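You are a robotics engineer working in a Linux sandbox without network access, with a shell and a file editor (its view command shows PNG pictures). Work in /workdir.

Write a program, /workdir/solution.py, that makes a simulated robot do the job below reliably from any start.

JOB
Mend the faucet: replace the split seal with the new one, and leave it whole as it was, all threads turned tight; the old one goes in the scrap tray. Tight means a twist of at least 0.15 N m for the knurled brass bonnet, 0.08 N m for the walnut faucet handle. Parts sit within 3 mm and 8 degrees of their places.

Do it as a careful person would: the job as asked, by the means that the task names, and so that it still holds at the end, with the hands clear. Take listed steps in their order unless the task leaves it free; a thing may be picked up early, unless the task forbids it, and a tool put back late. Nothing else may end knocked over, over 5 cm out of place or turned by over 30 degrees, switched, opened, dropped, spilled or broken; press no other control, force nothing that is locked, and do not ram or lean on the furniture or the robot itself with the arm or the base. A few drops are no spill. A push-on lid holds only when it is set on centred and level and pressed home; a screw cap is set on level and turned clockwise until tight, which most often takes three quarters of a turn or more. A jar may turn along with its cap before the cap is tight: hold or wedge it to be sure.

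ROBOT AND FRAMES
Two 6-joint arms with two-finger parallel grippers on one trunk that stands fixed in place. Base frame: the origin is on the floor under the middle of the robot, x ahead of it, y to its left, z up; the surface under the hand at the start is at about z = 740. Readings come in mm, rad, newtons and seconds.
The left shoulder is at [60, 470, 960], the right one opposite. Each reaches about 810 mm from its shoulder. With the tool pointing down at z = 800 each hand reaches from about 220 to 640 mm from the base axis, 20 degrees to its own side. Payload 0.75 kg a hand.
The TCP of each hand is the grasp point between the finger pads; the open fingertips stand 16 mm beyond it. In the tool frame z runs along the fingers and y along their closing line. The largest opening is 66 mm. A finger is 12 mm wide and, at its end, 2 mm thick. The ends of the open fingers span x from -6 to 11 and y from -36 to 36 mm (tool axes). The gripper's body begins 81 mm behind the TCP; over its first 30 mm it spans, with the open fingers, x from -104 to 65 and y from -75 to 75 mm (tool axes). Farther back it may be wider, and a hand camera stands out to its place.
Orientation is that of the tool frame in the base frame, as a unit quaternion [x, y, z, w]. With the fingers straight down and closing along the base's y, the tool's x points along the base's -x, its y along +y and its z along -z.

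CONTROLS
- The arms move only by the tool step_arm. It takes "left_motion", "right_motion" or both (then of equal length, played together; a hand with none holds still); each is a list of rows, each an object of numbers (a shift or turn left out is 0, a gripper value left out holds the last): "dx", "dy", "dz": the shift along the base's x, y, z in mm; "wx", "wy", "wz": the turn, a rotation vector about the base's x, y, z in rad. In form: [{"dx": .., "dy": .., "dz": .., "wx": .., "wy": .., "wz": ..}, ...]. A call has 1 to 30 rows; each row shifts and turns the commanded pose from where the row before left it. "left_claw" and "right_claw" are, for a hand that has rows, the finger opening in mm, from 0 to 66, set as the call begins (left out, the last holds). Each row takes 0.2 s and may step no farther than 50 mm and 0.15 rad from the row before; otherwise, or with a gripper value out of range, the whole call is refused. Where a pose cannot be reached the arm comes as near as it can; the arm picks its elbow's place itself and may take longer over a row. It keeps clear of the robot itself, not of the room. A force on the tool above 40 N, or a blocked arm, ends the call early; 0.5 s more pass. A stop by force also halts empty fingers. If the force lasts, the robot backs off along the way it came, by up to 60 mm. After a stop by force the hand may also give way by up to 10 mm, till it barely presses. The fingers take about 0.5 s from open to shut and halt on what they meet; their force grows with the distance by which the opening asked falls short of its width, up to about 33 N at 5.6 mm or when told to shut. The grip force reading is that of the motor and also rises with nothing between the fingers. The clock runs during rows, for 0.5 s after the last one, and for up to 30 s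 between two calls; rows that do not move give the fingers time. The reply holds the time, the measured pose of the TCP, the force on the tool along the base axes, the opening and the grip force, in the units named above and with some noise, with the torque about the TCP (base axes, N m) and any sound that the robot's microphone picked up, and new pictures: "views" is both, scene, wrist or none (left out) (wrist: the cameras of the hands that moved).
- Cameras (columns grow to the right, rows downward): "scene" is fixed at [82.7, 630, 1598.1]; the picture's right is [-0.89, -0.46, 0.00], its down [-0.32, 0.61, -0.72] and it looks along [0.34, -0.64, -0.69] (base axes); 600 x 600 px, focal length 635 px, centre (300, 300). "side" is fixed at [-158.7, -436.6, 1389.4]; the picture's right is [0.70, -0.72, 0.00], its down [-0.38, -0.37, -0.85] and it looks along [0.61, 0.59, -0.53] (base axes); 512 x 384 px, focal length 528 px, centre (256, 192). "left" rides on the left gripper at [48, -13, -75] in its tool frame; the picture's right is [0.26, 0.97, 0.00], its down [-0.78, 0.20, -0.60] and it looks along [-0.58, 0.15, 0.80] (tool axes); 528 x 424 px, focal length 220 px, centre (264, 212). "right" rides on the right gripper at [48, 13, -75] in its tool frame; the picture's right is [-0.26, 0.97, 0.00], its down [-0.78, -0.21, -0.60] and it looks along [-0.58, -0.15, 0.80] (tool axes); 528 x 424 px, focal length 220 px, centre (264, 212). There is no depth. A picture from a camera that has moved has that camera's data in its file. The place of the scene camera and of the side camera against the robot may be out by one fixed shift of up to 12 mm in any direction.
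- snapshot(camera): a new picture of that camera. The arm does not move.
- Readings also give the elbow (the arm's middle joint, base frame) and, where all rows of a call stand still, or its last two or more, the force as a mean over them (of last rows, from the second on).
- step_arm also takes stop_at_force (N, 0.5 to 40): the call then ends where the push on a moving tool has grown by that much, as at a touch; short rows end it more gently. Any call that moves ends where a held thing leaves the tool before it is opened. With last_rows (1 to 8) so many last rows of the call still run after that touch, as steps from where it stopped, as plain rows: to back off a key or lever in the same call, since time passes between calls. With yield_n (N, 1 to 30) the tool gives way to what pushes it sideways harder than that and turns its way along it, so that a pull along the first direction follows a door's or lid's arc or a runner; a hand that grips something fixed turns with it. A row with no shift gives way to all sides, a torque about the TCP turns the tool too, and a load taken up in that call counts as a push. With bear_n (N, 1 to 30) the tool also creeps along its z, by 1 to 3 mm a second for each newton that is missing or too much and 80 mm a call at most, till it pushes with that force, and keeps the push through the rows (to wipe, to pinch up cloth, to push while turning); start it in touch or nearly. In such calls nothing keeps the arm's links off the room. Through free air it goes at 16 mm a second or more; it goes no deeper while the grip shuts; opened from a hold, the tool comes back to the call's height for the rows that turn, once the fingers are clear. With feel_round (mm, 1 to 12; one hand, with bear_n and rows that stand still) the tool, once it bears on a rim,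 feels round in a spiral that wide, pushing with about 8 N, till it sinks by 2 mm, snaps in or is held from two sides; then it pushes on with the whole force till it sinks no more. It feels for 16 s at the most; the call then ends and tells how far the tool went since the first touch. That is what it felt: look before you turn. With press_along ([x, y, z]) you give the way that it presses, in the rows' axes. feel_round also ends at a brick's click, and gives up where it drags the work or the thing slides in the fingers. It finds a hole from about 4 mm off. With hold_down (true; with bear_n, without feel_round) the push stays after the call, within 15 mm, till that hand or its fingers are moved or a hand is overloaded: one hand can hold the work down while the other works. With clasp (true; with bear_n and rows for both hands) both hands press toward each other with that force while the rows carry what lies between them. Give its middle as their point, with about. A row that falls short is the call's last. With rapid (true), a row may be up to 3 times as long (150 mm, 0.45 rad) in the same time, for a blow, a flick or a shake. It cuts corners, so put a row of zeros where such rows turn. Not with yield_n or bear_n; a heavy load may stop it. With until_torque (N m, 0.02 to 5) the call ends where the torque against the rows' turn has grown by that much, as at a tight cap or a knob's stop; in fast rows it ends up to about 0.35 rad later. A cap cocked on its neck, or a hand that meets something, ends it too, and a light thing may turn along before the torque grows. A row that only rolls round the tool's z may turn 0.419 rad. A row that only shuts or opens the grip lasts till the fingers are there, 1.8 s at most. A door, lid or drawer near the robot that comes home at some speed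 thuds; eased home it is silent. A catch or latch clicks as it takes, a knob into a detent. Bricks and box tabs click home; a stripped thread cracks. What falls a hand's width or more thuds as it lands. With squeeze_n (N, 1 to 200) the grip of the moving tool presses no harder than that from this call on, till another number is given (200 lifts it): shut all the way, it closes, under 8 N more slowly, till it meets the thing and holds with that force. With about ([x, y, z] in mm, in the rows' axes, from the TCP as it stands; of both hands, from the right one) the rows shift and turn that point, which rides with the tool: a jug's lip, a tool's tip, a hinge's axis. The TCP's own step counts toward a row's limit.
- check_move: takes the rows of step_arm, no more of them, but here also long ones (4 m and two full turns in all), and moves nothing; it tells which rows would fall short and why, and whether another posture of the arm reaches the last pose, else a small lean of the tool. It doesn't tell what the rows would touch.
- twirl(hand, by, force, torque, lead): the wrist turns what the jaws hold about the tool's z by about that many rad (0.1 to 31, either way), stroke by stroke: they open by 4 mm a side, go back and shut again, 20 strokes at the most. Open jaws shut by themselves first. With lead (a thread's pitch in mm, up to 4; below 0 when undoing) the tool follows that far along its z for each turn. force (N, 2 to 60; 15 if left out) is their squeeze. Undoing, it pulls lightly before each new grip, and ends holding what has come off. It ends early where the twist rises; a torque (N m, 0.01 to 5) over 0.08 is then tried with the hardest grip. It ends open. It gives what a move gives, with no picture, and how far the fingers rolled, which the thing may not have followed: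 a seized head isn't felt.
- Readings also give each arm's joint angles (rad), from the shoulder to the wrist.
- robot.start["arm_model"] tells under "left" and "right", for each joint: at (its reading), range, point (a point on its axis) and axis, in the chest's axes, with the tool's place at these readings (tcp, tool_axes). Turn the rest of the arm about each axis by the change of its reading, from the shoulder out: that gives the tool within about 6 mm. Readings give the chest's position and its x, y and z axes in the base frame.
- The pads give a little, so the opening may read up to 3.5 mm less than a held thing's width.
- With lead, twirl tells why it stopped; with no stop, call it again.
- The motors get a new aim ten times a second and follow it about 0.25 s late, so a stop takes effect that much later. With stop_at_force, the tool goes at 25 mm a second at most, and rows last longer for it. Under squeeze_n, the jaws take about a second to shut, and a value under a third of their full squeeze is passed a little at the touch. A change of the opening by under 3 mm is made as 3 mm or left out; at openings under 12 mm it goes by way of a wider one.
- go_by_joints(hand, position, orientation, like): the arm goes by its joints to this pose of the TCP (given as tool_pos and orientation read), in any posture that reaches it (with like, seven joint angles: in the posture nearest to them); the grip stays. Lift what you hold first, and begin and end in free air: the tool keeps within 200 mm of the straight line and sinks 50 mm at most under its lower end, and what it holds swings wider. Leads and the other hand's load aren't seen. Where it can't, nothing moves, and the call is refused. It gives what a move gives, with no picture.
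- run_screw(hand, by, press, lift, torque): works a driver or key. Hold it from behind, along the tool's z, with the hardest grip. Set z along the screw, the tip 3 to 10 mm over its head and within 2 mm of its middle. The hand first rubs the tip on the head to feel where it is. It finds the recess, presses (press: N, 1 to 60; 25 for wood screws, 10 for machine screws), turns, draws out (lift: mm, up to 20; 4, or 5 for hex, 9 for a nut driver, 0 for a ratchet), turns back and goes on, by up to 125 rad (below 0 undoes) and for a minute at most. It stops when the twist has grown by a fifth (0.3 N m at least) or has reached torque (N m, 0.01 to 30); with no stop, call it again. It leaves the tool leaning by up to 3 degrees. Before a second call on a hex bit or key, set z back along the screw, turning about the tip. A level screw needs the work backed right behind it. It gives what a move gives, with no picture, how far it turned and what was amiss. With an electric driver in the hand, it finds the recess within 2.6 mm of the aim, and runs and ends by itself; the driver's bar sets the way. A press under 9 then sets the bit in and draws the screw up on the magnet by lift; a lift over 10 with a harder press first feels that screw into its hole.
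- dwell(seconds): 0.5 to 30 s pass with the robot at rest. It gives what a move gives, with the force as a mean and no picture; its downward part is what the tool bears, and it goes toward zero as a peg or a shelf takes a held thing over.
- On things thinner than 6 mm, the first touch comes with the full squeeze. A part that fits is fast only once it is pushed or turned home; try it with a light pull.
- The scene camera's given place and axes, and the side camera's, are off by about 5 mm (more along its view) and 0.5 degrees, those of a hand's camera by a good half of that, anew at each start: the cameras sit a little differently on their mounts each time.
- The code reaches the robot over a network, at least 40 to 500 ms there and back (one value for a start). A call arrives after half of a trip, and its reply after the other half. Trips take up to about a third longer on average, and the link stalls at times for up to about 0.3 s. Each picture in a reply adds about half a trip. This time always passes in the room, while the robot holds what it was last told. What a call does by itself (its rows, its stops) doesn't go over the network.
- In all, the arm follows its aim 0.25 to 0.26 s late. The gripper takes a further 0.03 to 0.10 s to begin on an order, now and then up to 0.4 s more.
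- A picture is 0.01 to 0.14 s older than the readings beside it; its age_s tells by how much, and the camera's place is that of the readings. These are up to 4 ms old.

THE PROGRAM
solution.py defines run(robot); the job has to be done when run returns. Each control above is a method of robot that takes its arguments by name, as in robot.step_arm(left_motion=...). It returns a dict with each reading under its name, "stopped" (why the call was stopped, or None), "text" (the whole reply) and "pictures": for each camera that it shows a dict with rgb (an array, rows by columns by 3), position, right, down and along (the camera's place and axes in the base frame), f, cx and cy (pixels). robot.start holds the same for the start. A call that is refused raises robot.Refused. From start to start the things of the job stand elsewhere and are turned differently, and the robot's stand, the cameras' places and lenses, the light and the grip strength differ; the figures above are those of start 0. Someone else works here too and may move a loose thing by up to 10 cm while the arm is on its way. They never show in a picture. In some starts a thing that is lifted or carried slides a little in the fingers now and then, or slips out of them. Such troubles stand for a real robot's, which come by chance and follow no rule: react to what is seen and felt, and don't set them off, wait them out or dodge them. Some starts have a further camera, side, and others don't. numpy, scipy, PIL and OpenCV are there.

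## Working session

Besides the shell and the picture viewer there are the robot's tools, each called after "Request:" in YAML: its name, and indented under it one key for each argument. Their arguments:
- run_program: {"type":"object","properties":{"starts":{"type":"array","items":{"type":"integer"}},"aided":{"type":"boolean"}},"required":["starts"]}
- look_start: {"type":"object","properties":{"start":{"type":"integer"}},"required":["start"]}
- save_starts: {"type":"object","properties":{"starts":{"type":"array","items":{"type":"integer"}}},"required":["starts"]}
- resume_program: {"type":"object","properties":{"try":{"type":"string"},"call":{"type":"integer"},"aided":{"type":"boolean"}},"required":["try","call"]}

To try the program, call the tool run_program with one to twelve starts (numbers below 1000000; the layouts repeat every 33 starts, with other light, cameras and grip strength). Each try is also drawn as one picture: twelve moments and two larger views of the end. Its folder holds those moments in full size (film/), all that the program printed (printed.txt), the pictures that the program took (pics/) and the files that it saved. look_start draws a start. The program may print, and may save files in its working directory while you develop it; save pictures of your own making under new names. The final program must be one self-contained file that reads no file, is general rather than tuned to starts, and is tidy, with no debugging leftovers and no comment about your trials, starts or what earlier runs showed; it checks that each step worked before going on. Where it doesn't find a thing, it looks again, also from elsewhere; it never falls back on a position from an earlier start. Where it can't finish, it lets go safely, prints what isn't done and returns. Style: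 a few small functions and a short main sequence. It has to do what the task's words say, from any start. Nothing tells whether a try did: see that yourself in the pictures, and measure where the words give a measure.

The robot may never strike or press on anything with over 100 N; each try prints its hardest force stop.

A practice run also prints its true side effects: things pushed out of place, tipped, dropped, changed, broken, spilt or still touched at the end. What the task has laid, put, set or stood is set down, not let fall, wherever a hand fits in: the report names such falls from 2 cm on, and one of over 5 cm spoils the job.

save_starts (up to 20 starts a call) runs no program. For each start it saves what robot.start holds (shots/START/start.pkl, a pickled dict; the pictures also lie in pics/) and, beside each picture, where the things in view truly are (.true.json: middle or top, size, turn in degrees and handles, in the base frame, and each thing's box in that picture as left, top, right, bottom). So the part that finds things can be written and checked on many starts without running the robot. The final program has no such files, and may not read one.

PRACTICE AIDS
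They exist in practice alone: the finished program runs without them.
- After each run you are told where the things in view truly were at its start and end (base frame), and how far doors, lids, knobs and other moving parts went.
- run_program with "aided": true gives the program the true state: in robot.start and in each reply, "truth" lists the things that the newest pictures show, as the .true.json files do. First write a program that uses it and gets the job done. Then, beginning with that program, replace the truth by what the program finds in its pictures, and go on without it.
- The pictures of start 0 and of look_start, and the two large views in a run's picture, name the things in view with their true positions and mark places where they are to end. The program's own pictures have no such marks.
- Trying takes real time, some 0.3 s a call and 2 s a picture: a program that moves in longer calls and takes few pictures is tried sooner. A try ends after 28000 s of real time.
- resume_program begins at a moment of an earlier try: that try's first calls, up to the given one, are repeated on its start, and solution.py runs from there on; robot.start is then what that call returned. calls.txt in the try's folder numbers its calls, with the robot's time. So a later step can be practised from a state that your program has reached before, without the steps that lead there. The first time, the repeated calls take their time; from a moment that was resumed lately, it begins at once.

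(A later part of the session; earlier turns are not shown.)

```bash
cd /workdir && cat src/50_table.py src/70_main.py
```

```text
# ---------------------------------------------------------------- the table

CELL = 4.0
CELLS = grid(np.arange(-330, 261, CELL), np.arange(-520, 441, CELL), [0])[:, :, 0]
PLATE, PLATE_TOP, BOARD_TOP = on_plate(CELLS, 7), 7.5, 12.0
PLATE_MARKS = on_marks(CELLS, 8)
TRAY_HALF, TRAY_FLOOR, TRAY_RIM = np.array([60, 45]), 4.0, 26.0
DECK_FRONT, DECK_TOP = 116.0, 95.0  # the robot's own stand, before its shoulders and over the table
LEAFLET_TOP = 270.0
SURE = 0.3  # the least score of a fit that is believed
# Boxes (low corner, high corner, widens with the opening) that cover a hand, in the tool's frame.
HAND_BOXES = [((-7, -4, -5), (12, 4, TIP), 1), ((-18, -18, -50), (27, 18, -5), 1), ((-18, -38, -81), (20, 38, -50), 1),
              ((-28, -75, -112), (24, 75, -81), 0), ((-42, -40, -230), (42, 40, -112), 0),
              ((-105, -25, -135), (-28, 25, -88), 0), ((20, -28, -92), (62, 28, -62), 0)]


def hand_points(width):
    points = []
    for low, high, widens in HAND_BOXES:
        spread = np.array([0, widens * width / 2, 0])
        sides = [np.linspace(a, b, int((b - a) / 13) + 2) for a, b in zip(low - spread, high + spread)]
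        points.append(grid(*sides).reshape(-1, 3))
    return np.concatenate(points)


def rod_points(a, b, radius):
    way = unit(np.subtract(b, a))
    first = unit(np.cross(way, [0.1, 1, 0.1]))
    ring = circle(10) @ np.array([first, np.cross(way, first), way]) * radius
    return (np.linspace(a, b, int(norm(np.subtract(b, a)) / 7) + 2)[:, None] + ring).reshape(-1, 3)


def near(place, radius):
    return norm(CELLS[..., :2] - place[:2], axis=-1) < radius


def from_above(view, image, height):
    """The picture laid onto the cells of the table, at a height over them."""
    return sample(image, view.project(CELLS + [0, 0, height]), 0)


def mean_round(cells, outer, inner=-1):
    distance = norm(grid(*[np.arange(-9, 10) * CELL] * 2), axis=-1)
    ring = ((distance <= outer) & (distance > inner)).astype(np.float32)
    return cv2.filter2D(cells, -1, ring / ring.sum())


def traces(view, part, height):
    """How much each cell looks as if the part rested on it and were that high."""
    like, around = likeness(view, part.colour), (part.radius + 17, part.radius + 8)
    low, high = [from_above(view, like, share * height) for share in (0.4, 0.9)]
    wood = mean_round(from_above(view, is_wood(tones(view)), 0.4 * height), *around)
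    inside = np.minimum(mean_round(low, part.radius - 1), mean_round(high, part.radius - 1))
    patches = ndimage.label(inside > 0.15)[0]
    small = np.bincount(patches.ravel())[patches] * CELL ** 2 < 8 * part.radius * (part.height + 2 * part.radius)
    shown = ~behind_faucet(view.pose[:3, 3], CELLS + [0, 0, 0.9 * height]) & ~(PLATE_MARKS & (part.colour is WHITE))
    return inside * (1 - mean_round(high, *around)) * (0.3 + 0.7 * wood) * (small & shown)


def blue_and_wood(view, height):
    return [from_above(view, image, height) for image in (likeness(view, BLUE), is_wood(tones(view)))]


def find_tray(views):
    """The frame of the tray's floor, or None."""
    blue, wood = np.sum([blue_and_wood(view, 18) for view in views], 0)
    blue = (blue - 0.5 * wood) / np.maximum(blue + wood, 1)
    around, best = grid(*[np.arange(-20, 21) * CELL] * 2, [0])[:, :, 0], (0.6, None)
    for angle in np.radians(range(0, 180, 6)):
        beyond = (np.abs(around @ turn([0, 0, angle]))[..., :2] - TRAY_HALF).max(-1)
        shape = (beyond < 0) - 0.5 * ((beyond > 2) & (beyond < 12))
        score = cv2.filter2D(blue, -1, (shape / (beyond < 0).sum()).astype(np.float32))
        if score.max() > best[0]:
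            best = (score.max(), frame(turn([0, 0, angle]), CELLS.reshape(-1, 3)[score.argmax()] + [0, 0, TRAY_FLOOR]))
    note('tray', best[0], best[1] is not None and best[1][:2, 3], 'truly', true_at('scrap tray')) #D
    return best[1]


class Table:
    """What is known of the table: bare wood, the tray, the frames of loose parts, the heights of mounted ones."""

    def __init__(self, views, shoulder):
        self.deck = CELLS[..., 0] < shoulder[0] + DECK_FRONT
        self.votes, self.shunned = np.zeros(PLATE.shape), near(np.zeros(2), 105)
        self.places, self.lost, self.tray = {}, {}, find_tray(views)
        self.stem = {part: part.seat for part in (OLD_SEAL, RING, BONNET, HANDLE)}
        self.add(views)
        pale = ndimage.binary_closing(self.votes < 0, np.ones((7, 7))) & ~self.tray_cells(16)
        self.leaflet = ndimage.binary_opening(pale & (CELLS[..., 0] > 66) & (CELLS[..., 1] > -240), np.ones((10, 10)))

    def add(self, views):
        """Each picture votes for the cells that show wood, and against those that show something pale."""
        for view in views:
            wood = is_wood(tones(view))
            self.votes += from_above(view, np.where(wood, 1, -1.0 * (tones(view)[..., 0] > -0.2)), 0)
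        return views

    def bare(self):
        return ndimage.binary_opening(self.votes > 0.5, np.ones((3, 3))) & ~PLATE & ~self.leaflet & ~self.deck

    def top(self):
        """The cells that lie well within the table's edges."""
        patches = ndimage.label(self.bare())[0]
        largest = np.argwhere(patches == 1 + np.bincount(patches.ravel())[1:].argmax())
        hull = cv2.fillConvexPoly(np.zeros(PLATE.shape, np.uint8), cv2.convexHull(np.int32(largest[:, ::-1])), 1)
        return ndimage.binary_erosion(hull, iterations=2)

    def tray_cells(self, margin):
        if self.tray is None:
            return np.zeros(PLATE.shape, bool)
        return (np.abs(carry(inverse(self.tray), CELLS)[..., :2]) < TRAY_HALF + margin).all(-1)

    def floors(self, place):
        """The heights at which a part may rest at this place. What is not bare table may be the peg board."""
        if self.tray_cells(-8)[near(place, 4)].any():
            return [TRAY_FLOOR]
        if on_plate(place):
            return [PLATE_TOP]
        return [0] if (self.bare() | PLATE)[near(place, 30)].mean() > 0.8 else [0, BOARD_TOP]

    def lose(self, part, place):
        """The part is not, or no longer, at this place, but it is likely to be near it."""
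        self.places.pop(part, None)
        self.stem.pop(part, None)
        self.lost.setdefault(part, []).append(place * [1, 1, 0])

    def fit(self, views, part, place, any_way):
        """The score and frame of a part near this place, standing on the table or resting any way on anything."""
        rests = [T for z in self.floors(place) for T in part.rests(np.r_[place[:2], z])][:None if any_way else 1]
        score, T = fit_resting(views, part, rests, 3 + 0.1 * part.height)
        note('find', part.name, 'guess', place[:2], 'score', score, part.middle(T), 'axis', T[:3, 2], 'truly', true_at(part)) #D
        return score, T

    def finds(self, views, part, any_way=False):
        """The frames of what looks like the part in these pictures, the likeliest first.

        The farther from where it was lost, and the oftener it was sought in vain at a spot, the better it has to show.
        """
        heights = [part.height] + [2 * part.radius] * any_way
        maps = np.array([np.max([traces(view, part, height) for height in heights], 0) for view in views])
        likely = ndimage.binary_dilation(self.bare(), iterations=6) & ~PLATE | self.tray_cells(0)
        total = maps.sum(0) * np.maximum(likely, 0.5 * any_way) * (self.top() & ~self.leaflet)
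        for other, T in self.places.items():
            for place in np.linspace(T[:3, 3], carry(T, [0, 0, other.height]), 6):
                total[near(place, other.radius + 6)] = 0
        lost, fits = self.lost.get(part, []), []
        while total.max() > 0.08 and len(fits) < 3:
            guess = CELLS.reshape(-1, 3)[total.argmax()]
            score, T = self.fit([views[maps[:, near(guess, 8)].sum(1).argmax()]], part, guess, any_way)
            score *= 0.6 + 0.4 * max([0] + [1 - norm(guess - place) / 400 for place in lost[:1]])
            score *= 0.8 ** sum(norm((part.middle(T) - place)[:2]) < 15 for place in lost[1:])
            fits.append((score, total.max(), T))
            total[near(guess, 20) | near(part.middle(T), (part.radius + 0.5 * part.height) * any_way)] = 0
        return [T for score, _, T in sorted(fits, key=lambda fit: -fit[0] * fit[1] ** 0.3) if score > 0.8 * SURE]

    def confirm(self, view, part, allowed=15):
        """Tells whether a part is no farther than allowed from where it is thought to be. If not, it is lost."""
        was = self.places[part]
        score, T = fit_resting([view], part, [was], 1.0)
        note('find', part.name, 'guess', part.middle(was)[:2], 'score', score, part.middle(T), 'axis', T[:3, 2], 'truly', true_at(part)) #D
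        self.places[part] = T
        if score < SURE * (1 if was[2, 2] > 0.9 else 0.6) or norm(part.middle(T) - part.middle(was)) > allowed:
            self.lose(part, part.middle(was))
        return part in self.places

    def obstacles(self, but=None):
        """Points on all that a hand must not meet, but for the part that it is to take.

        What is not wood is taken as low. Close to that part it may be the part itself, and is only shunned.
        """
        covered, heights, floor = ~self.bare() & ~PLATE & ~self.tray_cells(16), np.full(PLATE.shape, 30.0), 0
        for part, T in self.places.items():
            covered &= ~near(part.middle(T), 22)
            if part is but:
                floor = T[2, 3] - part.depth(np.arccos(T[2, 2].clip(-1, 1)))
                heights[near(part.middle(T), 50 + 0.3 * part.height)] = floor - 6
        covered = ndimage.binary_opening(covered, np.ones((2, 2)))
        heights[self.leaflet] = np.minimum(np.cumsum(self.leaflet, 0) * CELL * 2.8, LEAFLET_TOP)[self.leaflet]
        heights[self.deck] = DECK_TOP
        points = [CELLS[self.tray_cells(2) & ~self.tray_cells(-6)] + [0, 0, z] for z in (TRAY_RIM / 2, TRAY_RIM)]
        points += [rod_points(*rod) for rod in FAUCET_RODS[:2] + FAUCET_RODS[4:] + [((0, 0, 80), (0, 0, STEM_TOP), 11)]]
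        parts = [(part, frame(np.eye(3), [0, 0, z])) for part, z in self.stem.items()] + list(self.places.items())
        points += [rod_points(T[:3, 3], carry(T, [0, 0, p.height]), p.radius) for p, T in parts if p is not but]
        points = np.concatenate(points + [CELLS[on_plate(CELLS, -2)] + [0, 0, 3]])
        return cKDTree(np.r_[points[points[:, 2] > floor + 1], np.c_[CELLS[covered][:, :2], heights[covered]]])


# ---------------------------------------------------------------- choosing poses

YAWS = np.linspace(-2.8, 2.8, 17)
ANY_TILT = (0, 0.12, -0.12, 0.25, -0.25, 0.38, -0.38, 0.5, 0.6, 0.7, -0.5, -0.6)
ASKEW = (1.05, np.inf)  # how askew to a part's axis the fingers may be: so as to stand it up, and if need be


def ways_to_take(arm, part, T, tilts, askew=np.inf):
    """The choices (effort, pose, tool's point) for taking a part at T, with the fingers at most so askew to its axis.

    A lying part is taken across its axis, at any place along it.
    """
    lean, axis = np.arccos(T[2, 2].clip(-1, 1)), turn([0, 0, -arm.bearing(T[:3, 3])]) @ T[:3, 2]
    grips = [(yaw, lean, 7 * (lean > 2)) for yaw in YAWS]
    if np.sin(lean) > 0.5:
        grips = [(np.arctan2(way * axis[1], way * axis[0]), -way * lean, lower)
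                 for way in (1, -1) for lower in np.arange(0, 0.7 * part.level, 15)]
    return [(25 * abs(tilt - lean) + 2 * abs(yaw) + 0.3 * lower,
             np.r_[T[:3, 3], yaw, tilt], part.point(tilt, lean, lower))
            for tilt in tilts for yaw, lean, lower in grips if abs(tilt - lean) < askew]


def ways_to_leave(arm, place, leans, best=0.0, yaws=YAWS):
    """The choices for setting the held part down at a place, leaning by one of these angles more than is best."""
    return [(60 * abs(lean - best) + 2 * abs(yaw),
             np.r_[place + [0, 0, arm.held.depth(lean)], yaw, arm.upright + lean], arm.point)
            for lean in np.add(leans, best) for yaw in yaws if abs(arm.upright + lean) < 1.3]


def plan(arm, choices, obstacles, width=50):
    """The easiest of the choices that the hand can come down to, clear of all things. Gives (pose, point) or None."""
    best, hand = (np.inf, None), hand_points(width)
    for effort, pose, point in sorted(choices, key=lambda choice: choice[0]):
        if effort >= best[0]:
            break
        points = carry(arm.frame_of(pose, point), hand)
        gaps = obstacles.query(np.r_[points, points + [0, 0, 50]], distance_upper_bound=25)[0]
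        gap = min(gaps.min(), points[hand[:, 2] < -55, 2].min(), 25)
        cost, beyond = effort + 1.5 * (25 - gap), np.r_[8 * unit(pose[:2] - arm.shoulder()[:2]), 0, 0, 0]
        margins = beyond, beyond + 50 * UP, -beyond - 12 * UP
        if gap > 6 and cost < best[0] and all(arm.reaches(pose + margin, point) for margin in margins):
            best = (cost, (pose.copy(), point))
    return best[1]


def free_spots(table, arm, next_arm):
    """Bare spots near the faucet that both arms reach, the handiest first."""
    gap = ndimage.distance_transform_edt(table.bare() & ~table.tray_cells(4)) * CELL
    cost = 0.25 * norm(CELLS, axis=-1) + 1.5 * np.maximum(60 - gap, 0) + np.maximum(CELLS[..., 0], 0)
    cost[(gap < 24) | table.shunned] = np.inf
    for part, T in table.places.items():
        away = norm((CELLS - part.middle(T))[..., :2], axis=-1) - 0.3 * part.height * (T[2, 2] < 0.5)
        cost += np.maximum(95 - away, 0) + np.where(away < 42, np.inf, 0)
    for user in (arm, next_arm):
        reach = norm(CELLS[..., :2] - user.shoulder()[:2], axis=-1)
        cost += np.maximum(reach - (500 if arm is next_arm else 570), 0) + np.maximum(340 - reach, 0)
    spots = []
    while len(spots) < 18 and np.isfinite(cost.min()):
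        spots.append(CELLS.reshape(-1, 3)[cost.argmin()])
        cost[near(spots[-1], 20 + 2 * len(spots))] = np.inf
    return spots


def handovers(table, arm, next_arm, tilts):
    """Spots for the held part, each with the choices for leaving it and for taking it again.

    It is to stand if it can. Else it is to lie so that the next grip is better for standing it up, or lie anyhow.
    """
    part, spots = arm.held, free_spots(table, arm, next_arm)
    leaning = np.arange(-5, 6) / 5 * part.lean
    for leans, spot in product(([0], leaning), spots):
        yield spot, ways_to_leave(arm, spot, leans), ways_to_take(next_arm, part, frame(np.eye(3), spot), tilts)
    lying = -np.sign(arm.upright) * (np.pi / 2 - part.slope)
    for askew, spot, yaw in product(ASKEW, spots, sorted(YAWS[::2], key=abs)):
        T = frame(turn([0, 0, arm.bearing(spot) + yaw]) @ turn([0, -lying, 0]), spot + [0, 0, part.depth(lying)])
        yield spot, ways_to_leave(arm, spot, leaning, lying, [yaw]), ways_to_take(next_arm, part, T, ANY_TILT, askew)


# ---------------------------------------------------------------- the steps of the job

def survey(job):
    """Find the faucet, the tray and the new seal."""
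    tag('survey') #D
    job.right.jump([250, -400, 304, 0, 0])
    job.left.jump([280, 170, 324, 0.3, 0])
    first = find_faucet(job.left, job.right)
    views = calibrate(job.left) + [first]
    job.table = Table(views, job.left.shoulder())
    for T in job.table.finds(views, NEW_SEAL)[:1]:
        job.table.places[NEW_SEAL] = T


def park(job, part):
    """Take a part off the faucet and stand it on the table."""
    if part in job.table.stem:
        take_off(job, part)
    if job.arm.held is part:
        put_aside(job)
    locate(job, part)


def discard(job, part):
    """Take a part off the faucet and lay it in the tray."""
    table = job.table
    if table.tray is None:
        table.tray = seek(job, "tray", find_tray)
    place = table.tray[:3, 3]
    choices = ways_to_take(job.left, part, table.tray, ANY_TILT[:8])
    reached = plan(job.left, choices, table.obstacles(but=part), part.opening)
    fetch(job, part, job.left if reached else job.right, ANY_TILT)
    tag('discard') #D

    def still_there(view):
        blue, wood = [cells[near(place, 30)].mean() for cells in blue_and_wood(view, TRAY_FLOOR)]
        note('blue', blue, wood, 'truly', true_at('scrap tray')) #D
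        if job.arm.pose()[2] > 80 or blue < 0.3 or wood > 0.03:
            table.tray = find_tray([view])
        return table.tray is not None and norm(table.tray[:3, 3] - place) < 18
    lower(job, place, ways_to_leave(job.arm, place, np.subtract(ANY_TILT, job.arm.upright)), still_there)
    if not (still_there(job.arm.look()) and table.tray_cells(-4)[near(part.middle(locate(job, part)), 5)].all()):
        raise Trouble("the %s does not lie in the tray" % part.name)


def mount(job, part):
    """Put a part on the faucet, turn it tight if it has a thread, and see that it sits at its place."""
    arm, stem = job.left, job.table.stem
    if part in stem:
        reach_for(job, part)
        grip_on_stem(job, part, 0)
    else:
        fetch(job, part, arm, mounting_tilts(job, part))
        put_on(job, part)
    if part.torque:
        slide(arm, stem[part], 7)
        tighten(job, part)
    elif slide(arm, part.seat + 2.5, 9, 4):
        slide(arm, part.seat - 3, 9)
        stem[part] = part.seat
    let_go(arm, part.opening)
    tag('on ' + part.name) #D
    see_on_stem(job, part)
    if stem[part] > part.seat + 1.5:
        raise Trouble("the %s does not sit at its place" % part.name)


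def regroup(job):
    """After a step went wrong: note a part that has slipped out, and free the fingers if they hold none.

    A part that gave trouble at the stem is set down, to be looked at and taken anew.
    """
    arm, part, at_stem = job.arm, job.arm.held, norm(job.arm.pose()[:2]) < 6
    if part and not part.fills(arm.width):
        if at_stem:
            job.table.stem[part] = part.seat + THREAD * bool(part.torque)
        else:
            job.table.lose(part, arm.pose()[:3])
        arm.held = None
    if not arm.held:
        let_go(arm, max(arm.width + 12, 38) if arm.width < 36 else arm.width, 30)
    elif at_stem:
        arm.ease()
        draw_off(arm, part)
        put_aside(job)
        job.table.lose(part, arm.pose()[:3])


def works(step, *arguments):
    try:
        step(*arguments)
    except Trouble as trouble:
        print("Trouble:", trouble)
        note('TROUBLE', trouble, 'truly', true_at(arguments[-1]) if isinstance(arguments[-1], Part) else '') #D
        return False
    return True


def persist(job, step, part, tries=8):
    """Try a step till it works. Tells whether it did."""
    ready = True
    for _ in range(tries):
        if ready and works(step, job, part):
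            return True
        ready = works(regroup, job)
    return False


def withdraw(job):
    """Set down what a hand still holds, and take the hands clear."""
    if job.arm.held:
        works(set_down, job, job.arm, ANY_TILT)
    works(rest, job)


STEPS = [(park, HANDLE), (park, BONNET), (park, RING), (discard, OLD_SEAL),
         (mount, NEW_SEAL), (mount, RING), (mount, BONNET), (mount, HANDLE)]


def run(robot):
    job, undone = Job(robot), list(STEPS)
    if works(survey, job):
        for step, part in STEPS:
            if persist(job, step, part):
                undone.remove((step, part))
            elif step is not discard or part in job.table.stem or job.arm.held:
                break
        withdraw(job)
    names = ["%s the %s" % (step.__name__, part.name) for step, part in undone]
    print("Not done: %s." % ", ".join(names) if undone else "The faucet is mended.")
```

```bash
cd /workdir && cat src/60_handling.py
```

```text
# ---------------------------------------------------------------- getting about

class Job:
    """Both arms, the one of them that is at work, and the table."""

    def __init__(self, robot):
        self.left, self.right, self.table = Arm(robot, "left"), Arm(robot, "right"), None
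        self.arm = self.left

    def other(self, arm):
        return self.right if arm is self.left else self.left

    def nearest(self, T):
        return sorted((self.left, self.right), key=lambda arm: norm(arm.shoulder() - T[:3, 3]))


def within_reach(arm, pose):
    """The pose, drawn toward the middle of the arm's reach as far as it has to be."""
    pose = np.array(pose, float)
    for _ in range(60):
        way = pose[:2] - arm.shoulder()[:2]
        outward = np.r_[6 * unit(way) * np.sign(norm(way) - 380), 0, 0, 0]
        if arm.reaches(pose + outward):
            break
        pose = (pose - outward) * [1, 1, 1, 0.99, 0.98]
    return pose


def travel(job, pose):
    """Go to a pose. Unless it is close by, the way leads over the faucet, and over the leaflet if that is near."""
    arm, table = job.arm, job.table
    corners = [arm.pose(arm.goal), pose]
    if norm((pose - corners[0])[:2]) > 25 or abs(pose - corners[0])[3] > 0.5:
        tops = [STEM_TOP] + [z + part.height for part, z in table.stem.items()]
        tops += [LEAFLET_TOP for between in np.linspace(*corners, 8) if table.leaflet[near(between, 45)].any()]
        height = max(tops) + 20 + max(TIP - arm.point[2], 0)
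        corners[1:1] = [p + max(height - p[2], 0) * UP for p in corners]
    way = [between for a, b in zip(corners, corners[1:])
           for between in np.linspace(a, b, int(max(norm((b - a)[:3]) / 45, abs(b - a)[3] / 0.26)) + 2)[1:]]
    arm.move(*[within_reach(arm, between) for between in way[:-1]], pose)


def rest(job):
    arm = job.arm
    arm.point = FINGERTIPS
    travel(job, np.r_[arm.shoulder()[:2] + [200, -70 * arm.side], 300, 0, 0])


def use(job, arm):
    """Hand the work to an arm. The other one gets out of its way."""
    if job.arm is not arm:
        rest(job)
        job.arm = arm
    if arm.finger_view is None:
        tag('survey') #D
        job.table.add(calibrate(arm))


def seek(job, name, find):
    """Look from one place after another till find(pictures) gives something."""
    lookouts = (380, 1.1, 0), (260, 1.3, 0), (330, 0.5, 0), (500, 1.1, 1.6), (500, 0.6, -1.6), (300, -0.2, 0)
    tag('seek ' + name) #D
    for arm in [job.arm] if job.arm.held else [job.arm, job.other(job.arm)]:
        for reach, bearing, yaw in lookouts:
            use(job, arm)
            if not arm.held:
                arm.claw(60)
                arm.point = FINGERTIPS
            place = arm.shoulder() + turn([0, 0, -bearing * arm.side]) @ [reach, 0, 20]
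            travel(job, within_reach(arm, [*place, yaw * arm.side, 0]))
            found = find(job.table.add([arm.look()]))
            if found is not None:
                return found
    raise Trouble("the %s is nowhere to be seen" % name)


def examine(job, part, T):
    """Look closely from two sides at what seems to be a lost part. Gives its frame, or None."""
    table, views = job.table, []
    arm, place = job.nearest(T)[0], part.middle(T) * [1, 1, 0]
    use(job, arm)
    tag('examine ' + part.name) #D
    arm.claw(60)
    arm.point = FINGERTIPS
    for side in (-1, 1):
        choices = [(0.3 * z + 9 * abs(yaw - side) + 25 * abs(tilt), np.r_[place + [0, 0, z], yaw, tilt], FINGERTIPS)
                   for z in (part.height + 45, 125, 165, 230) for yaw in YAWS for tilt in (0, 0.3, 0.6)]
        choice = plan(arm, choices, table.obstacles(), 60)
        if choice:
            travel(job, choice[0])
            views.append(arm.look())
    score, T = table.fit(views, part, place, any_way=True) if views else (0, None)
    if score > SURE:
        return T
    table.lose(part, place)
    return None


def locate(job, part):
    """The frame of a loose part, which is sought if it is not known."""
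    def find(views):
        examined = (examine(job, part, T) for T in job.table.finds(views, part, any_way=True))
        return next((T for T in examined if T is not None), None)
    if part not in job.table.places:
        job.table.places[part] = seek(job, part.name, find)
    return job.table.places[part]


# ---------------------------------------------------------------- taking and leaving

def grip(arm, part, T):
    """Shut the fingers on a part at the frame T."""
    arm.claw(0, part.force)
    arm.work_with(T)
    note('grip', part.name, 'point', arm.point, 'upright', arm.upright, 'truly', true_at(part)) #D
    if not part.fills(arm.width):
        raise Trouble("the fingers missed the " + part.name)


def check_hold(arm, least=0.5 * SURE):
    """See how far the part has slid in the fingers, and work with that from now on. Gives the picture.

    Only the washers, which the very fingertips hold, and parts taken lying are likely to tip in them as well.
    """
    part, view = arm.held, arm.look()
    squash = min(1.0, (arm.width + 1) / (2 * part.radius))
    guess = arm.tool(view.q) @ frame(DOWN @ turn([0, arm.upright, 0]) * [1, squash, 1], arm.point)
    score, T = fit_part([view], part, guess, part.spread(0.8, 2.5) * [1, 0.5, 1, 1, 1, 1])
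    _D = np.linalg.inv(guess) @ T; note('hold', part.name, score, _D[:3, 3], 'at', T[:3, 3], 'truly', true_at(part)) #D
    if not part.torque or abs(arm.upright) > 0.75:
        other, tipped = fit_part([view], part, guess, part.spread(2, 3, 0.2) * [1, 0.2, 1, 0.1, 1, 1])
        if other > 1.12 * score:
            score, T = other, tipped
            note('SHIFTED', score, T[:3, 2], T[:3, 3]) #D
    if not part.fills(arm.width) or score < least:
        raise Trouble("the %s does not show in the fingers" % part.name)
    arm.work_with(arm.tool(arm.q) @ inverse(arm.tool(view.q)) @ T)
    return view


def let_go(arm, opening, lift=48):
    """Open the fingers and lift them off the part."""
    arm.ease()
    arm.claw(opening)
    arm.held = None
    arm.move(within_reach(arm, arm.pose(arm.goal) + lift * UP))


def sight(job, part, allowed):
    """See the part's frame. It may be no farther than allowed from where it was thought to be."""
    if not job.table.confirm(*job.table.add([job.arm.look()]), part, allowed):
        raise Trouble("the %s is not where it was" % part.name)
    return job.table.places[part]


def choose_grip(job, part, arm, tilts):
    """The arm, pose and tool's point for taking a loose part, or None. This arm at these tilts comes first."""
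    table, T = job.table, job.table.places[part]
    wanted = (ASKEW[0], arm, tilts if T[2, 2] > 0.9 else ANY_TILT)
    for askew, arm, tilts in [wanted, *product(ASKEW, job.nearest(T), [ANY_TILT])]:
        if arm.finger_view is None:
            use(job, arm)
        choice = plan(arm, ways_to_take(arm, part, T, tilts, askew), table.obstacles(but=part), part.opening)
        if choice:
            return arm, *choice
    return None


def choose_pick(job, part, arm, tilts):
    """What to pick up, and how: the part or, if no hand gets at it, a tall part that is in the way."""
    table, place = job.table, part.middle(locate(job, part))
    gaps = {other: norm((other.middle(T) - place)[:2]) for other, T in table.places.items() if other.torque}
    for taken in [part] + [other for other in sorted(gaps, key=gaps.get) if 0 < gaps[other] < 85]:
        choice = choose_grip(job, taken, arm, tilts)
        if choice:
            return taken, *choice
    table.lose(part, place)
    raise Trouble("no hand gets at the " + part.name)


def pick_up(job, part, arm, pose, point):
    """Take a loose part from the table."""
    table = job.table
    use(job, arm)
    tag('pick ' + part.name) #D
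    arm.claw(part.opening)
    arm.point = point
    travel(job, pose + 50 * UP)
    pose[:3] = sight(job, part, 15)[:3, 3]
    arm.approach(pose, 0.9, 0.9)
    T = sight(job, part, 3.5)
    table.lose(part, part.middle(T))
    grip(arm, part, T)
    arm.held, table.lost[part] = part, []
    table.votes[near(part.middle(T), 24) & (T[2, 3] < 1)] = 2
    arm.move(arm.pose(arm.goal) + 30 * UP)
    check_hold(arm)


def lower(job, place, choices, still_free):
    """Set the held part down at a place, after still_free(picture) has had a last look at that.

    Tall parts are set down by touch. Washers are not pressed, which would push them into the fingers.
    Gives by how much the part leant when it was let go.
    """
    arm, part = job.arm, job.arm.held
    choice = plan(arm, choices, job.table.obstacles(), part.opening)
    if not choice:
        raise Trouble("the %s hand cannot set the %s down there" % (arm.hand, part.name))
    pose = choice[0]
    for over in (np.r_[place + [0, 0, 110], pose[3], pose[4].clip(0, 0.3)], pose + 30 * UP):
        travel(job, within_reach(arm, over))
        if not still_free(check_hold(arm, 0)):
            raise Trouble("the place for the %s has changed" % part.name)
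    lean = pose[4] - arm.upright
    pose[2] = place[2] + part.depth(lean)
    arm.approach(pose + 7 * UP, 2.5, 2.5)
    for depth in range(2, 24, 3) if part.torque else [1.5]:
        if arm.move(pose - depth * UP)[2] < -1.5:
            break
    note('set', part.name, arm.pose(), 'upright', arm.upright, 'truly', true_at(part)) #D
    let_go(arm, part.opening)
    job.table.places[part] = frame(np.eye(3), place)
    job.table.confirm(arm.look(), part)
    return lean


def set_down(job, next_arm, tilts):
    """Leave the held part on the table, where the next arm can take it at one of these tilts."""
    arm, table, part, obstacles = job.arm, job.table, job.arm.held, job.table.obstacles()
    tag('set ' + part.name) #D
    for spot, leaves, takes in handovers(table, arm, next_arm, tilts):
        if plan(arm, leaves, obstacles, part.opening) and plan(next_arm, takes, obstacles, part.opening):
            break
    else:
        raise Trouble("there is no room on the table for the " + part.name)

    def still_free(view):
        covered = from_above(view, ~is_wood(tones(view)), 0)[near(spot, 18)].mean()
        note('covered', covered) #D
        if covered > 0.25 and arm.pose()[2] > 80 and abs(arm.upright) < 0.75:
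            table.votes[near(spot, 26)] = -9
            return False
        return True
    try:
        lean = lower(job, spot, leaves, still_free)
    except Trouble:
        table.shunned |= near(spot, 25)
        raise
    if abs(lean) > 0.3 or abs(arm.upright) > 0.8:
        table.lose(part, spot)


def put_aside(job):
    """Leave the held part on the table, ready to be put on the faucet."""
    set_down(job, job.left, mounting_tilts(job, job.arm.held))


def fetch(job, part, arm, tilts):
    """Get a part into this hand at one of the tilts, by way of the table if it has to change hands or grip."""
    for _ in range(10):
        if part in job.table.stem:
            take_off(job, part)
        elif not job.arm.held:
            pick_up(job, *choose_pick(job, part, arm, tilts))
        elif job.arm.held is not part:
            put_aside(job)
        elif job.arm is arm and min(tilts) - 0.04 < arm.upright < max(tilts) + 0.04:
            return
        else:
            set_down(job, arm, tilts)
    raise Trouble("the %s does not come into the %s hand" % (part.name, arm.hand))


# ---------------------------------------------------------------- on the stem

def stance(arm, part):
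    """The least tilt at which the hand can work a part on the stem, and how far it can then turn it each way."""
    for tilt, span in [(0, 1.6), (0.15, 1.0), (0.25, 0.9), (0.35, 0.8), (0.45, 0.8)]:
        yaws = (-span, span) if part.torque else (0,)
        if all(arm.reaches((0, 0, STEM_TOP + 18, yaw, tilt), part.point(tilt), 0.78) for yaw in yaws):
            return tilt, span
    raise Trouble("the faucet is out of reach")


def mounting_tilts(job, part):
    tilt = stance(job.left, part)[0]
    return [tilt] if part.torque else [tilt, tilt + 0.1, tilt + 0.2]


def see_on_stem(job, part):
    """Make sure that the part is on the stem, and correct its height if that is far off."""
    arm, stem, view = job.left, job.table.stem, job.left.look()
    learn_from(arm, view)
    fits = [fit_part([view], part, frame(np.eye(3), [0, 0, z]), part.spread(0.6, 2.5, 0.02 if z == part.seat else 0.12))
            for z in np.arange(part.seat, part.entry - 1, 7.0)]
    score, T = max(fits, key=lambda fit: fit[0] * (1.3 if fit[1][2, 3] < part.seat + 6 else 1))
    note('on stem', part.name, np.array([f[0] * 100 for f in fits]), T[:3, 3], 'thought', stem[part], 'truly', true_at(part)) #D
    if score < SURE:
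        job.table.lose(part, np.zeros(3))
        raise Trouble("the %s is not on the stem" % part.name)
    if abs(T[2, 3] - stem[part]) > 6:
        stem[part] = max(T[2, 3], part.seat)


def reach_for(job, part):
    """Bring the open left hand over a part on the stem."""
    arm = job.left
    use(job, arm)
    tilt = stance(arm, part)[0]
    note('stance', *stance(arm, part)) #D
    arm.claw(part.opening)
    arm.point = part.point(tilt)
    travel(job, np.array([0, 0, min(job.table.stem[part] + 45, STEM_TOP + 18), 0, tilt]))
    see_on_stem(job, part)


def grip_on_stem(job, part, yaw):
    """Bring the open fingers round a part on the stem, and shut them."""
    arm = job.left
    pose = np.array([0, 0, job.table.stem[part], yaw, stance(arm, part)[0]])
    arm.point = part.point(pose[4])
    arm.approach(pose, *((2, 1.5) if part.torque else (1.2, 0.7)))
    if not part.torque: arm.look() #D
    grip(arm, part, frame(np.eye(3), pose[:3]))


def slide(arm, end, most, wiggles=0):
    """Take the gripped part along the stem to a height, with at most that force. Tells whether it got there."""
    pose = arm.pose(arm.goal) * [0, 0, 1, 1, 0] + [0, 0, 0, 0, arm.upright]
    way = np.sign(end - arm.pose()[2])
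    while way * (end - arm.pose()[2]) > 0:
        pose[2] += 5 * way
        lag = way * arm.move(pose)[2]
        pose[:2] = np.clip(pose[:2] - 0.4 * arm.pose()[:2], -4, 4)
        while (-way * arm.push > most or lag > 17) and way * (end - arm.pose()[2]) > 0:
            if not wiggles:
                return False
            note('WIGGLE') #D
            wiggles, most = wiggles - 1, most + 2.5
            wiggle = [pose + np.r_[1.3 * c[:2], 0, -0.033 * i, 0] for i, c in enumerate(circle(6))]
            pose[3] -= 0.2
            lag = way * arm.move(*wiggle, pose)[2]
    return True


def stroke(job, part, yaw, pull, torque):
    """Turn the gripped part to a yaw, pulling or pushing by so many mm, till the twist grows by the torque."""
    arm, stem = job.left, job.table.stem
    start = np.r_[0, 0, stem[part] + pull, arm.pose()[3], arm.upright]
    end = start + (yaw - start[3]) * np.array([0, 0, PITCH / (2 * np.pi), 1, 0])
    arm.move(start)
    arm.move(end, until_torque=torque)
    stem[part] = np.clip(stem[part] + (arm.pose()[3] - start[3]) * PITCH / (2 * np.pi), part.seat, part.seat + THREAD)
    note('stroke', part.name, start[3], arm.pose()[3], 'height', stem[part], 'truly', true_at(part)) #D


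def unscrew(job, part):
    """Turn a part back, stroke by stroke, till it comes up with the hand."""
    arm, stem, span = job.left, job.table.stem, stance(job.left, part)[1]
    for _ in range(int(18 / span)):
        grip_on_stem(job, part, -span)
        last = stem[part] + span * PITCH / np.pi > part.seat + THREAD - 0.6
        stroke(job, part, span, 8 * last, 0.2 if stem[part] > part.seat + 0.1 else 0.6)
        if (last or arm.stopped) and slide(arm, stem[part] + 9, 17):
            return
        let_go(arm, part.opening, 9)
    raise Trouble("the %s does not come loose" % part.name)


def tighten(job, part):
    """Screw the gripped part down, stroke by stroke, till the wrist feels more than the twist that it needs."""
    arm, span = job.left, stance(job.left, part)[1]
    tag('screw ' + part.name) #D
    for _ in range(int(20 / span)):
        stroke(job, part, -span, -2.5, part.torque)
        for _ in range(7 if arm.stopped else 0):
            if arm.pose(arm.goal)[3] < -span - 0.2:
                break
            arm.move((0, 0, job.table.stem[part], arm.pose(arm.goal)[3] - 0.07, arm.upright))
            if arm.twist > part.torque + 0.16:
                if job.table.stem[part] < part.seat + 1.5:
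                    arm.move(arm.pose(arm.goal) - [0, 0, 0, 0.1, 0])
                    return
                note('TIGHT TOO SOON') #D
                break
        let_go(arm, part.opening, 9)
        grip_on_stem(job, part, span)
    raise Trouble("the %s does not get tight" % part.name)


def draw_off(arm, part):
    if not slide(arm, max(STEM_TOP + 8, arm.pose()[2]), 14, 4) or not part.fills(arm.width):
        raise Trouble("the %s sticks on the stem" % part.name)


def take_off(job, part):
    """Take the topmost part off the stem."""
    arm = job.left
    tag('take ' + part.name) #D
    reach_for(job, part)
    if part.torque:
        unscrew(job, part)
    else:
        grip_on_stem(job, part, 0)
    draw_off(arm, part)
    arm.held = part
    del job.table.stem[part]
    check_hold(arm)


def put_on(job, part):
    """Bring the held part over the stem and slide it down."""
    arm, end = job.left, part.seat + THREAD * bool(part.torque)
    tag('put ' + part.name) #D
    travel(job, np.array([0, 0, STEM_TOP + 14, 0, arm.upright]))
    learn_from(arm, check_hold(arm))
    for _ in range(3):
        point = arm.point
        arm.approach(np.array([0, 0, part.entry + 4, 0, arm.upright]), 0.6, 1.5)
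        check_hold(arm)
        if norm((arm.point - point) * [1, 1, 0.3]) < 0.6:
            break
    if not slide(arm, end + 2.5, 9, 4):
        arm.look() #D
        raise Trouble("the %s does not go down the stem" % part.name)
    arm.held, job.table.stem[part] = None, end
```

```bash
cd /workdir && cat dev/debug.py dev/core.py dev/mont.py; ls runs/039_start124/pics | tail -110 | tr '\n' ' '; echo; ls runs/039_start125/pics | tr '\n' ' '; head -c 1500 runs/039_start124/calls.txt
```

```text
import pickle as _pk, time as _tm, traceback as _tb
np.set_printoptions(precision=1, suppress=True, linewidth=250)
_NOTES, _VIEWS, TRUTH, _STATE = [], [], {}, {'calls': 0, 'tag': '', 'F0': None, 'time': 0}
_NAMES = {HANDLE: 'walnut faucet handle', BONNET: 'knurled brass bonnet', RING: 'white friction ring', OLD_SEAL: 'split seal', NEW_SEAL: 'new seal'}
def true_at(part):
    t = TRUTH.get(_NAMES.get(part, part))
    if t is None or _STATE['F0'] is None: return None
    return str(np.r_[t['centre'][:2], t['foot_top_z'][0]] - _STATE['F0']) + ('' if not t['tilt'] else ' tilt %s' % t['tilt']) + ('' if t['call'] >= _STATE['calls'] - 1 else ' (old)')
def note(*a):
    _NOTES.append('%d ' % _STATE['calls'] + ' '.join(('%.2f' % x if isinstance(x, (float, np.floating)) else str(x)) for x in a))
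def tag(t):
    _STATE['tag'] = t; note('##', t, 't=%.0f' % _STATE['time'])
def keep(arm, view):
    note('view', len(_VIEWS), _STATE['tag'])
    _VIEWS.append(dict(view=view, tag=_STATE['tag'], hand=arm.hand, tool=arm.tool(view.q), truth=dict(TRUTH), call=_STATE['calls'], F0=_STATE['F0'], point=np.array(arm.point), upright=arm.upright, held=arm.held and arm.held.name, focal=view.focal))
class Proxy:
    def __init__(s, robot):
        s._r, s.start, s.Refused = robot, robot.start, robot.Refused; s._see(robot.start)
    def _see(s, r):
        _STATE['time'] = r.get('time_s', _STATE['time'])
        for t in r.get('truth') or []:
            old = TRUTH.get(t['name'])
            if old and 'centre' in t and t['name'] in ('scrap tray', 'peg board') and norm(np.subtract(old['centre'], t['centre'])) > 2: note('MOVED', t['name'], old['centre'], t['centre'])
            TRUTH[t['name']] = dict(t, call=_STATE['calls'])
        if _STATE['F0'] is None and _NAMES[HANDLE] in TRUTH: _STATE['F0'] = np.array([*TRUTH[_NAMES[HANDLE]]['centre'][:2], 740])
        heard = [l for l in r.get('text', '').split('\n') if 'sound' in l or 'hear' in l]
        if heard: note('SOUND', heard)
    def __getattr__(s, name):
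        def call(**kw):
            r = getattr(s._r, name)(**kw); _STATE['calls'] += 1; s._see(r); return r
        return call
_run = run
def run(robot):
    t0 = _tm.process_time()
    try: _run(Proxy(robot))
    except Exception: note(_tb.format_exc()); print(_tb.format_exc()[-600:])
    tag('end')
    open('notes.txt', 'w').write('\n'.join(_NOTES) + '\n')
    for v in _VIEWS:
        w = v.pop('view'); v.update(rgb=w.rgb.astype('u1'), pose=w.pose, q=w.q, width=w.width)
    _pk.dump(_VIEWS, open('views.pkl', 'wb'))
    print('cpu %.0f s, %d views' % (_tm.process_time() - t0, len(_VIEWS)))
import glob,pickle,sys,json
sys.path.insert(0,'/workdir/dev')
for _f in sorted(glob.glob('/workdir/src/*.py')): exec(compile(open(_f).read(),_f,'exec'))
from mont import mont
np.set_printoptions(precision=2,suppress=True,linewidth=200)
def truth(i):
    th={}
    for f in glob.glob(f'/workdir/shots/{i%33}/pics/*.true.json'):
        for t in json.load(open(f))['things']: th[t['name']]=t
    return th
def campose(p): return frame(squared_up([p['right'],p['down'],p['along']]),p['position'])
def toolpose(r,h): return frame(Rotation.from_quat(r[h+'_orientation']).as_matrix(),r[h+'_tool_pos'])
def show(view,pts=(),s=3,c=None,size=(520,400),gamma=1,pose=None,px=()):
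    im=cv2.resize((255*(view.rgb[...,::-1]/255)**gamma).astype('u1'),None,fx=s,fy=s,interpolation=cv2.INTER_CUBIC)
    uv=view.project(np.array(pts).reshape(-1,3),pose)
    for a in uv: cv2.circle(im,tuple(map(int,np.clip((a+.5)*s,-9999,9999))),1,(0,255,0),-1)
    for a in px: cv2.circle(im,tuple(map(int,(a+.5)*s)),1,(255,0,255),-1)
    c=uv.mean(0) if c is None else np.array(c)
    return cv2.getRectSubPix(im,size,tuple(map(float,c*s)))
def note(*a): pass
def tag(*a): pass
def true_at(*a): pass
def keep(*a): pass
def load(run):
    out=[]
    for i,d in enumerate(pickle.load(open(f'/workdir/runs/{run}/views.pkl','rb'))):
        v=View(dict(rgb=d['rgb'],f=220.4,cx=264.,cy=212.),d['q'],d['width']); v.__dict__.update({k:d[k] for k in d if k!='rgb'}); v.i=i; out.append(v)
    return out
def drawfit(v,part,T,txt='',s=3,size=(260,260)):
    p=outline(part,T,v)[0][0]; im=show(v,carry(T,p),s=s,size=size,gamma=.7)
    for k,l in enumerate(txt.split('\n')): cv2.putText(im,l,(3,13+14*k),0,.42,(255,0,0),1)
    return im
NAMES={HANDLE:'walnut faucet handle',BONNET:'knurled brass bonnet',RING:'white friction ring',OLD_SEAL:'split seal',NEW_SEAL:'new seal'}
_STATE={'time':0}
import sys,cv2,numpy as np,glob,os
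def mont(files,out,cols=3,scale=1.0,crop=None):
    ims=[]
    for f in files:
        im=cv2.imread(f) if isinstance(f,str) else f
        if crop: im=im[crop[1]:crop[3],crop[0]:crop[2]]
        im=cv2.resize(im,None,fx=scale,fy=scale,interpolation=cv2.INTER_CUBIC if scale>1 else cv2.INTER_AREA)
        if isinstance(f,str): cv2.putText(im,os.path.basename(f)[:-4],(3,14),0,.5,(0,255,0),1)
        ims.append(im)
    h=max(i.shape[0] for i in ims); w=max(i.shape[1] for i in ims)
    ims=[cv2.copyMakeBorder(i,0,h-i.shape[0],0,w-i.shape[1],0) for i in ims]
    while len(ims)%cols: ims.append(ims[0]*0)
    cv2.imwrite(out,np.vstack([np.hstack(ims[r:r+cols]) for r in range(0,len(ims),cols)]))
if __name__=='__main__':
    import argparse
    p=argparse.ArgumentParser(); p.add_argument('files',nargs='+'); p.add_argument('-o',default='v/a.png'); p.add_argument('-c',type=int,default=3); p.add_argument('-s',type=float,default=1); p.add_argument('--crop',type=int,nargs=4)
    a=p.parse_args(); mont(a.files,a.o,a.c,a.s,a.crop)
342_right.json 342_right.png 344_right.json 344_right.png 346_right.json 346_right.png 349_right.json 349_right.png 351_right.json 351_right.png 353_right.json 353_right.png 358_right.json 358_right.png 360_right.json 360_right.png 362_right.json 362_right.png 364_right.json 364_right.png 366_right.json 366_right.png 368_right.json 368_right.png 371_right.json 371_right.png 376_right.json 376_right.png 378_right.json 378_right.png 380_right.json 380_right.png 382_right.json 382_right.png 384_right.json 384_right.png 386_right.json 386_right.png 388_right.json 388_right.png 392_right.json 392_right.png 398_right.json 398_right.png 401_right.json 401_right.png 404_right.json 404_right.png 407_right.json 407_right.png 411_right.json 411_right.png 414_right.json 414_right.png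 418_left.json 418_left.png 421_left.json 421_left.png 424_left.json 424_left.png 429_right.json 429_right.png 432_right.json 432_right.png 436_left.json 436_left.png 438_left.json 438_left.png 442_left.json 442_left.png 444_left.json 444_left.png 447_left.json 447_left.png 458_left.json 458_left.png 461_left.json 461_left.png 464_left.json 464_left.png 467_left.json 467_left.png 477_left.json 477_left.png 483_left.json 483_left.png 487_right.json 487_right.png 491_right.json 491_right.png 494_right.json 494_right.png 520_right.json 520_right.png 523_right.json 523_right.png 526_right.json 526_right.png 528_right.json 528_right.png 530_right.json 530_right.png 532_right.json 532_right.png 534_right.json 534_right.png 536_right.json 536_right.png 538_right.json 538_right.png 
000_left.json 000_left.png 000_right.json 000_right.png 000_scene.json 000_scene.png 000_side.json 000_side.png 004_left.json 004_left.png 007_left.json 007_left.png 009_left.json 009_left.png 012_left.json 012_left.png 014_left.json 014_left.png 017_left.json 017_left.png 019_left.json 019_left.png 022_left.json 022_left.png 026_left.json 026_left.png 187_left.json 187_left.png 189_left.json 189_left.png 191_left.json 191_left.png 201_left.json 201_left.png 204_left.json 204_left.png 349_left.json 349_left.png 351_left.json 351_left.png 353_left.json 353_left.png 363_left.json 363_left.png 366_left.json 366_left.png 386_left.json 386_left.png 388_left.json 388_left.png 390_left.json 390_left.png 399_left.json 399_left.png 402_left.json 402_left.png 436_left.json 436_left.png 438_left.json 438_left.png 440_left.json 440_left.png 449_left.json 449_left.png 452_right.json 452_right.png 455_right.json 455_right.png 457_right.json 457_right.png 459_right.json 459_right.png 461_right.json 461_right.png 463_right.json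 463_right.png 465_right.json 465_right.png 468_right.json 468_right.png 476_right.json 476_right.png 480_right.json 480_right.png 482_right.json 482_right.png 484_right.json 484_right.png 486_right.json 486_right.png 488_right.json 488_right.png 490_right.json 490_right.png 492_right.json 492_right.png 495_right.json 495_right.png 497_right.json 497_right.png 499_right.json 499_right.png 501_right.json 501_right.png 503_right.json 503_right.png 505_right.json 505_right.png 507_right.json 507_right.png 509_right.json 509_right.png 512_right.json 512_right.png 514_right.json 514_right.png 516_right.json 516_right.png 518_right.json 518_right.png 520_right.json 520_right.png 522_right.json 522_right.png 524_right.json 524_right.png 526_right.json 526_right.png 529_right.json 529_right.png 531_right.json 531_right.png 533_right.json 533_right.png 535_right.json 535_right.png 537_right.json 537_right.png 539_right.json 539_right.png 541_right.json 541_right.png 543_right.json 543_right.png 546_right.json 546_right.png 548_right.json 548_right.png 550_right.json 550_right.png 552_right.json 552_right.png 554_right.json 554_right.png 556_right.json 556_right.png 558_right.json 558_right.png 560_right.json 560_right.png 562_right.json 562_right.png 565_right.json 565_right.png 567_right.json 567_right.png 569_right.json 569_right.png 571_right.json 571_right.png 573_right.json 573_right.png 575_right.json 575_right.png 584_right.json 584_right.png 1 1.9 s go_by_joints
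2 3.2 s go_by_joints
3 4.2 s step_arm
4 4.3 s snapshot
5 7.2 s step_arm
6 7.3 s snapshot
7 11.1 s step_arm
8 11.2 s snapshot
9 15.0 s step_arm
10 15.1 s snapshot
11 19.1 s step_arm
12 19.2 s snapshot
13 21.1 s step_arm
14 21.2 s snapshot
15 23.2 s step_arm
16 23.3 s snapshot
17 25.3 s step_arm
18 25.5 s snapshot
19 27.6 s step_arm
20 30.9 s step_arm
21 31.0 s snapshot
22 35.0 s step_arm
23 35.9 s go_by_joints
24 36.7 s go_by_joints
25 37.5 s step_arm
26 38.3 s go_by_joints
27 39.2 s go_by_joints
28 40.0 s step_arm
29 42.0 s step_arm
30 43.0 s step_arm
31 48.8 s step_arm
32 49.6 s step_arm
33 50.8 s step_arm
34 51.8 s step_arm
35 57.6 s step_arm
36 58.5 s go_by_joints
37 59.3 s go_by_joints
38 60.1 s step_arm
39 62.2 s step_arm
40 63.1 s step_arm
41 69.0 s step_arm
42 69.8 s step_arm
43 71.0 s step_arm
44 72.0 s step_arm
45 77.8 s step_arm
46 78.7 s go_by_joints
47 79.5 s go_by_joints
48 80.4 s step_arm
49 82.6 s step_arm
50 83.5 s step_arm
51 89.4 s step_arm
52 90.2 s step_arm
53 91.4 s step_arm
54 92.4 s step_arm
55 98.2 s step_arm
56 99.0 s go_by_joints
57 99.9 s go_by_joints
58 100.7 s step_arm
59 102.7 s step_arm
60 103.8 s step_arm
61 109.6 s step_arm
62 110.4 s step_arm
63 111.6 s step_arm
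64 112.6 s step_arm
65 118.4 s step_arm
66 119.2 s go_by_joints
67 120.1 s go_by_joints
68 120.9 s step_arm
69 122.9 s step_arm
70 124.0 s step_arm
71 129.8 s step_arm
72 130.6 s step_arm
73 131.8 s step_arm
74 132.8 s step_arm
75 138.7 s step_arm
76 139.5 s go_by
```

```bash
cd /workdir && ls runs/039_start124/pics/*_right.png | xargs -n1 basename | tr '\n' ' '; python3 dev/mont.py $(ls runs/039_start125/pics/*_right.png | sed -n 2,17p) -c 4 -s 0.7 -o v/a.png; python3 dev/mont.py $(ls runs/039_start124/pics/*_right.png | sed -n 2,9p) $(ls runs/039_start124/pics/*_right.png | tail -16) -c 4 -s 0.65 -o v/b.png
```

```text
000_right.png 304_right.png 306_right.png 308_right.png 311_right.png 313_right.png 315_right.png 317_right.png 322_right.png 324_right.png 326_right.png 329_right.png 331_right.png 333_right.png 335_right.png 340_right.png 342_right.png 344_right.png 346_right.png 349_right.png 351_right.png 353_right.png 358_right.png 360_right.png 362_right.png 364_right.png 366_right.png 368_right.png 371_right.png 376_right.png 378_right.png 380_right.png 382_right.png 384_right.png 386_right.png 388_right.png 392_right.png 398_right.png 401_right.png 404_right.png 407_right.png 411_right.png 414_right.png 429_right.png 432_right.png 487_right.png 491_right.png 494_right.png 520_right.png 523_right.png 526_right.png 528_right.png 530_right.png 532_right.png 534_right.png 536_right.png 538_right.png 
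```

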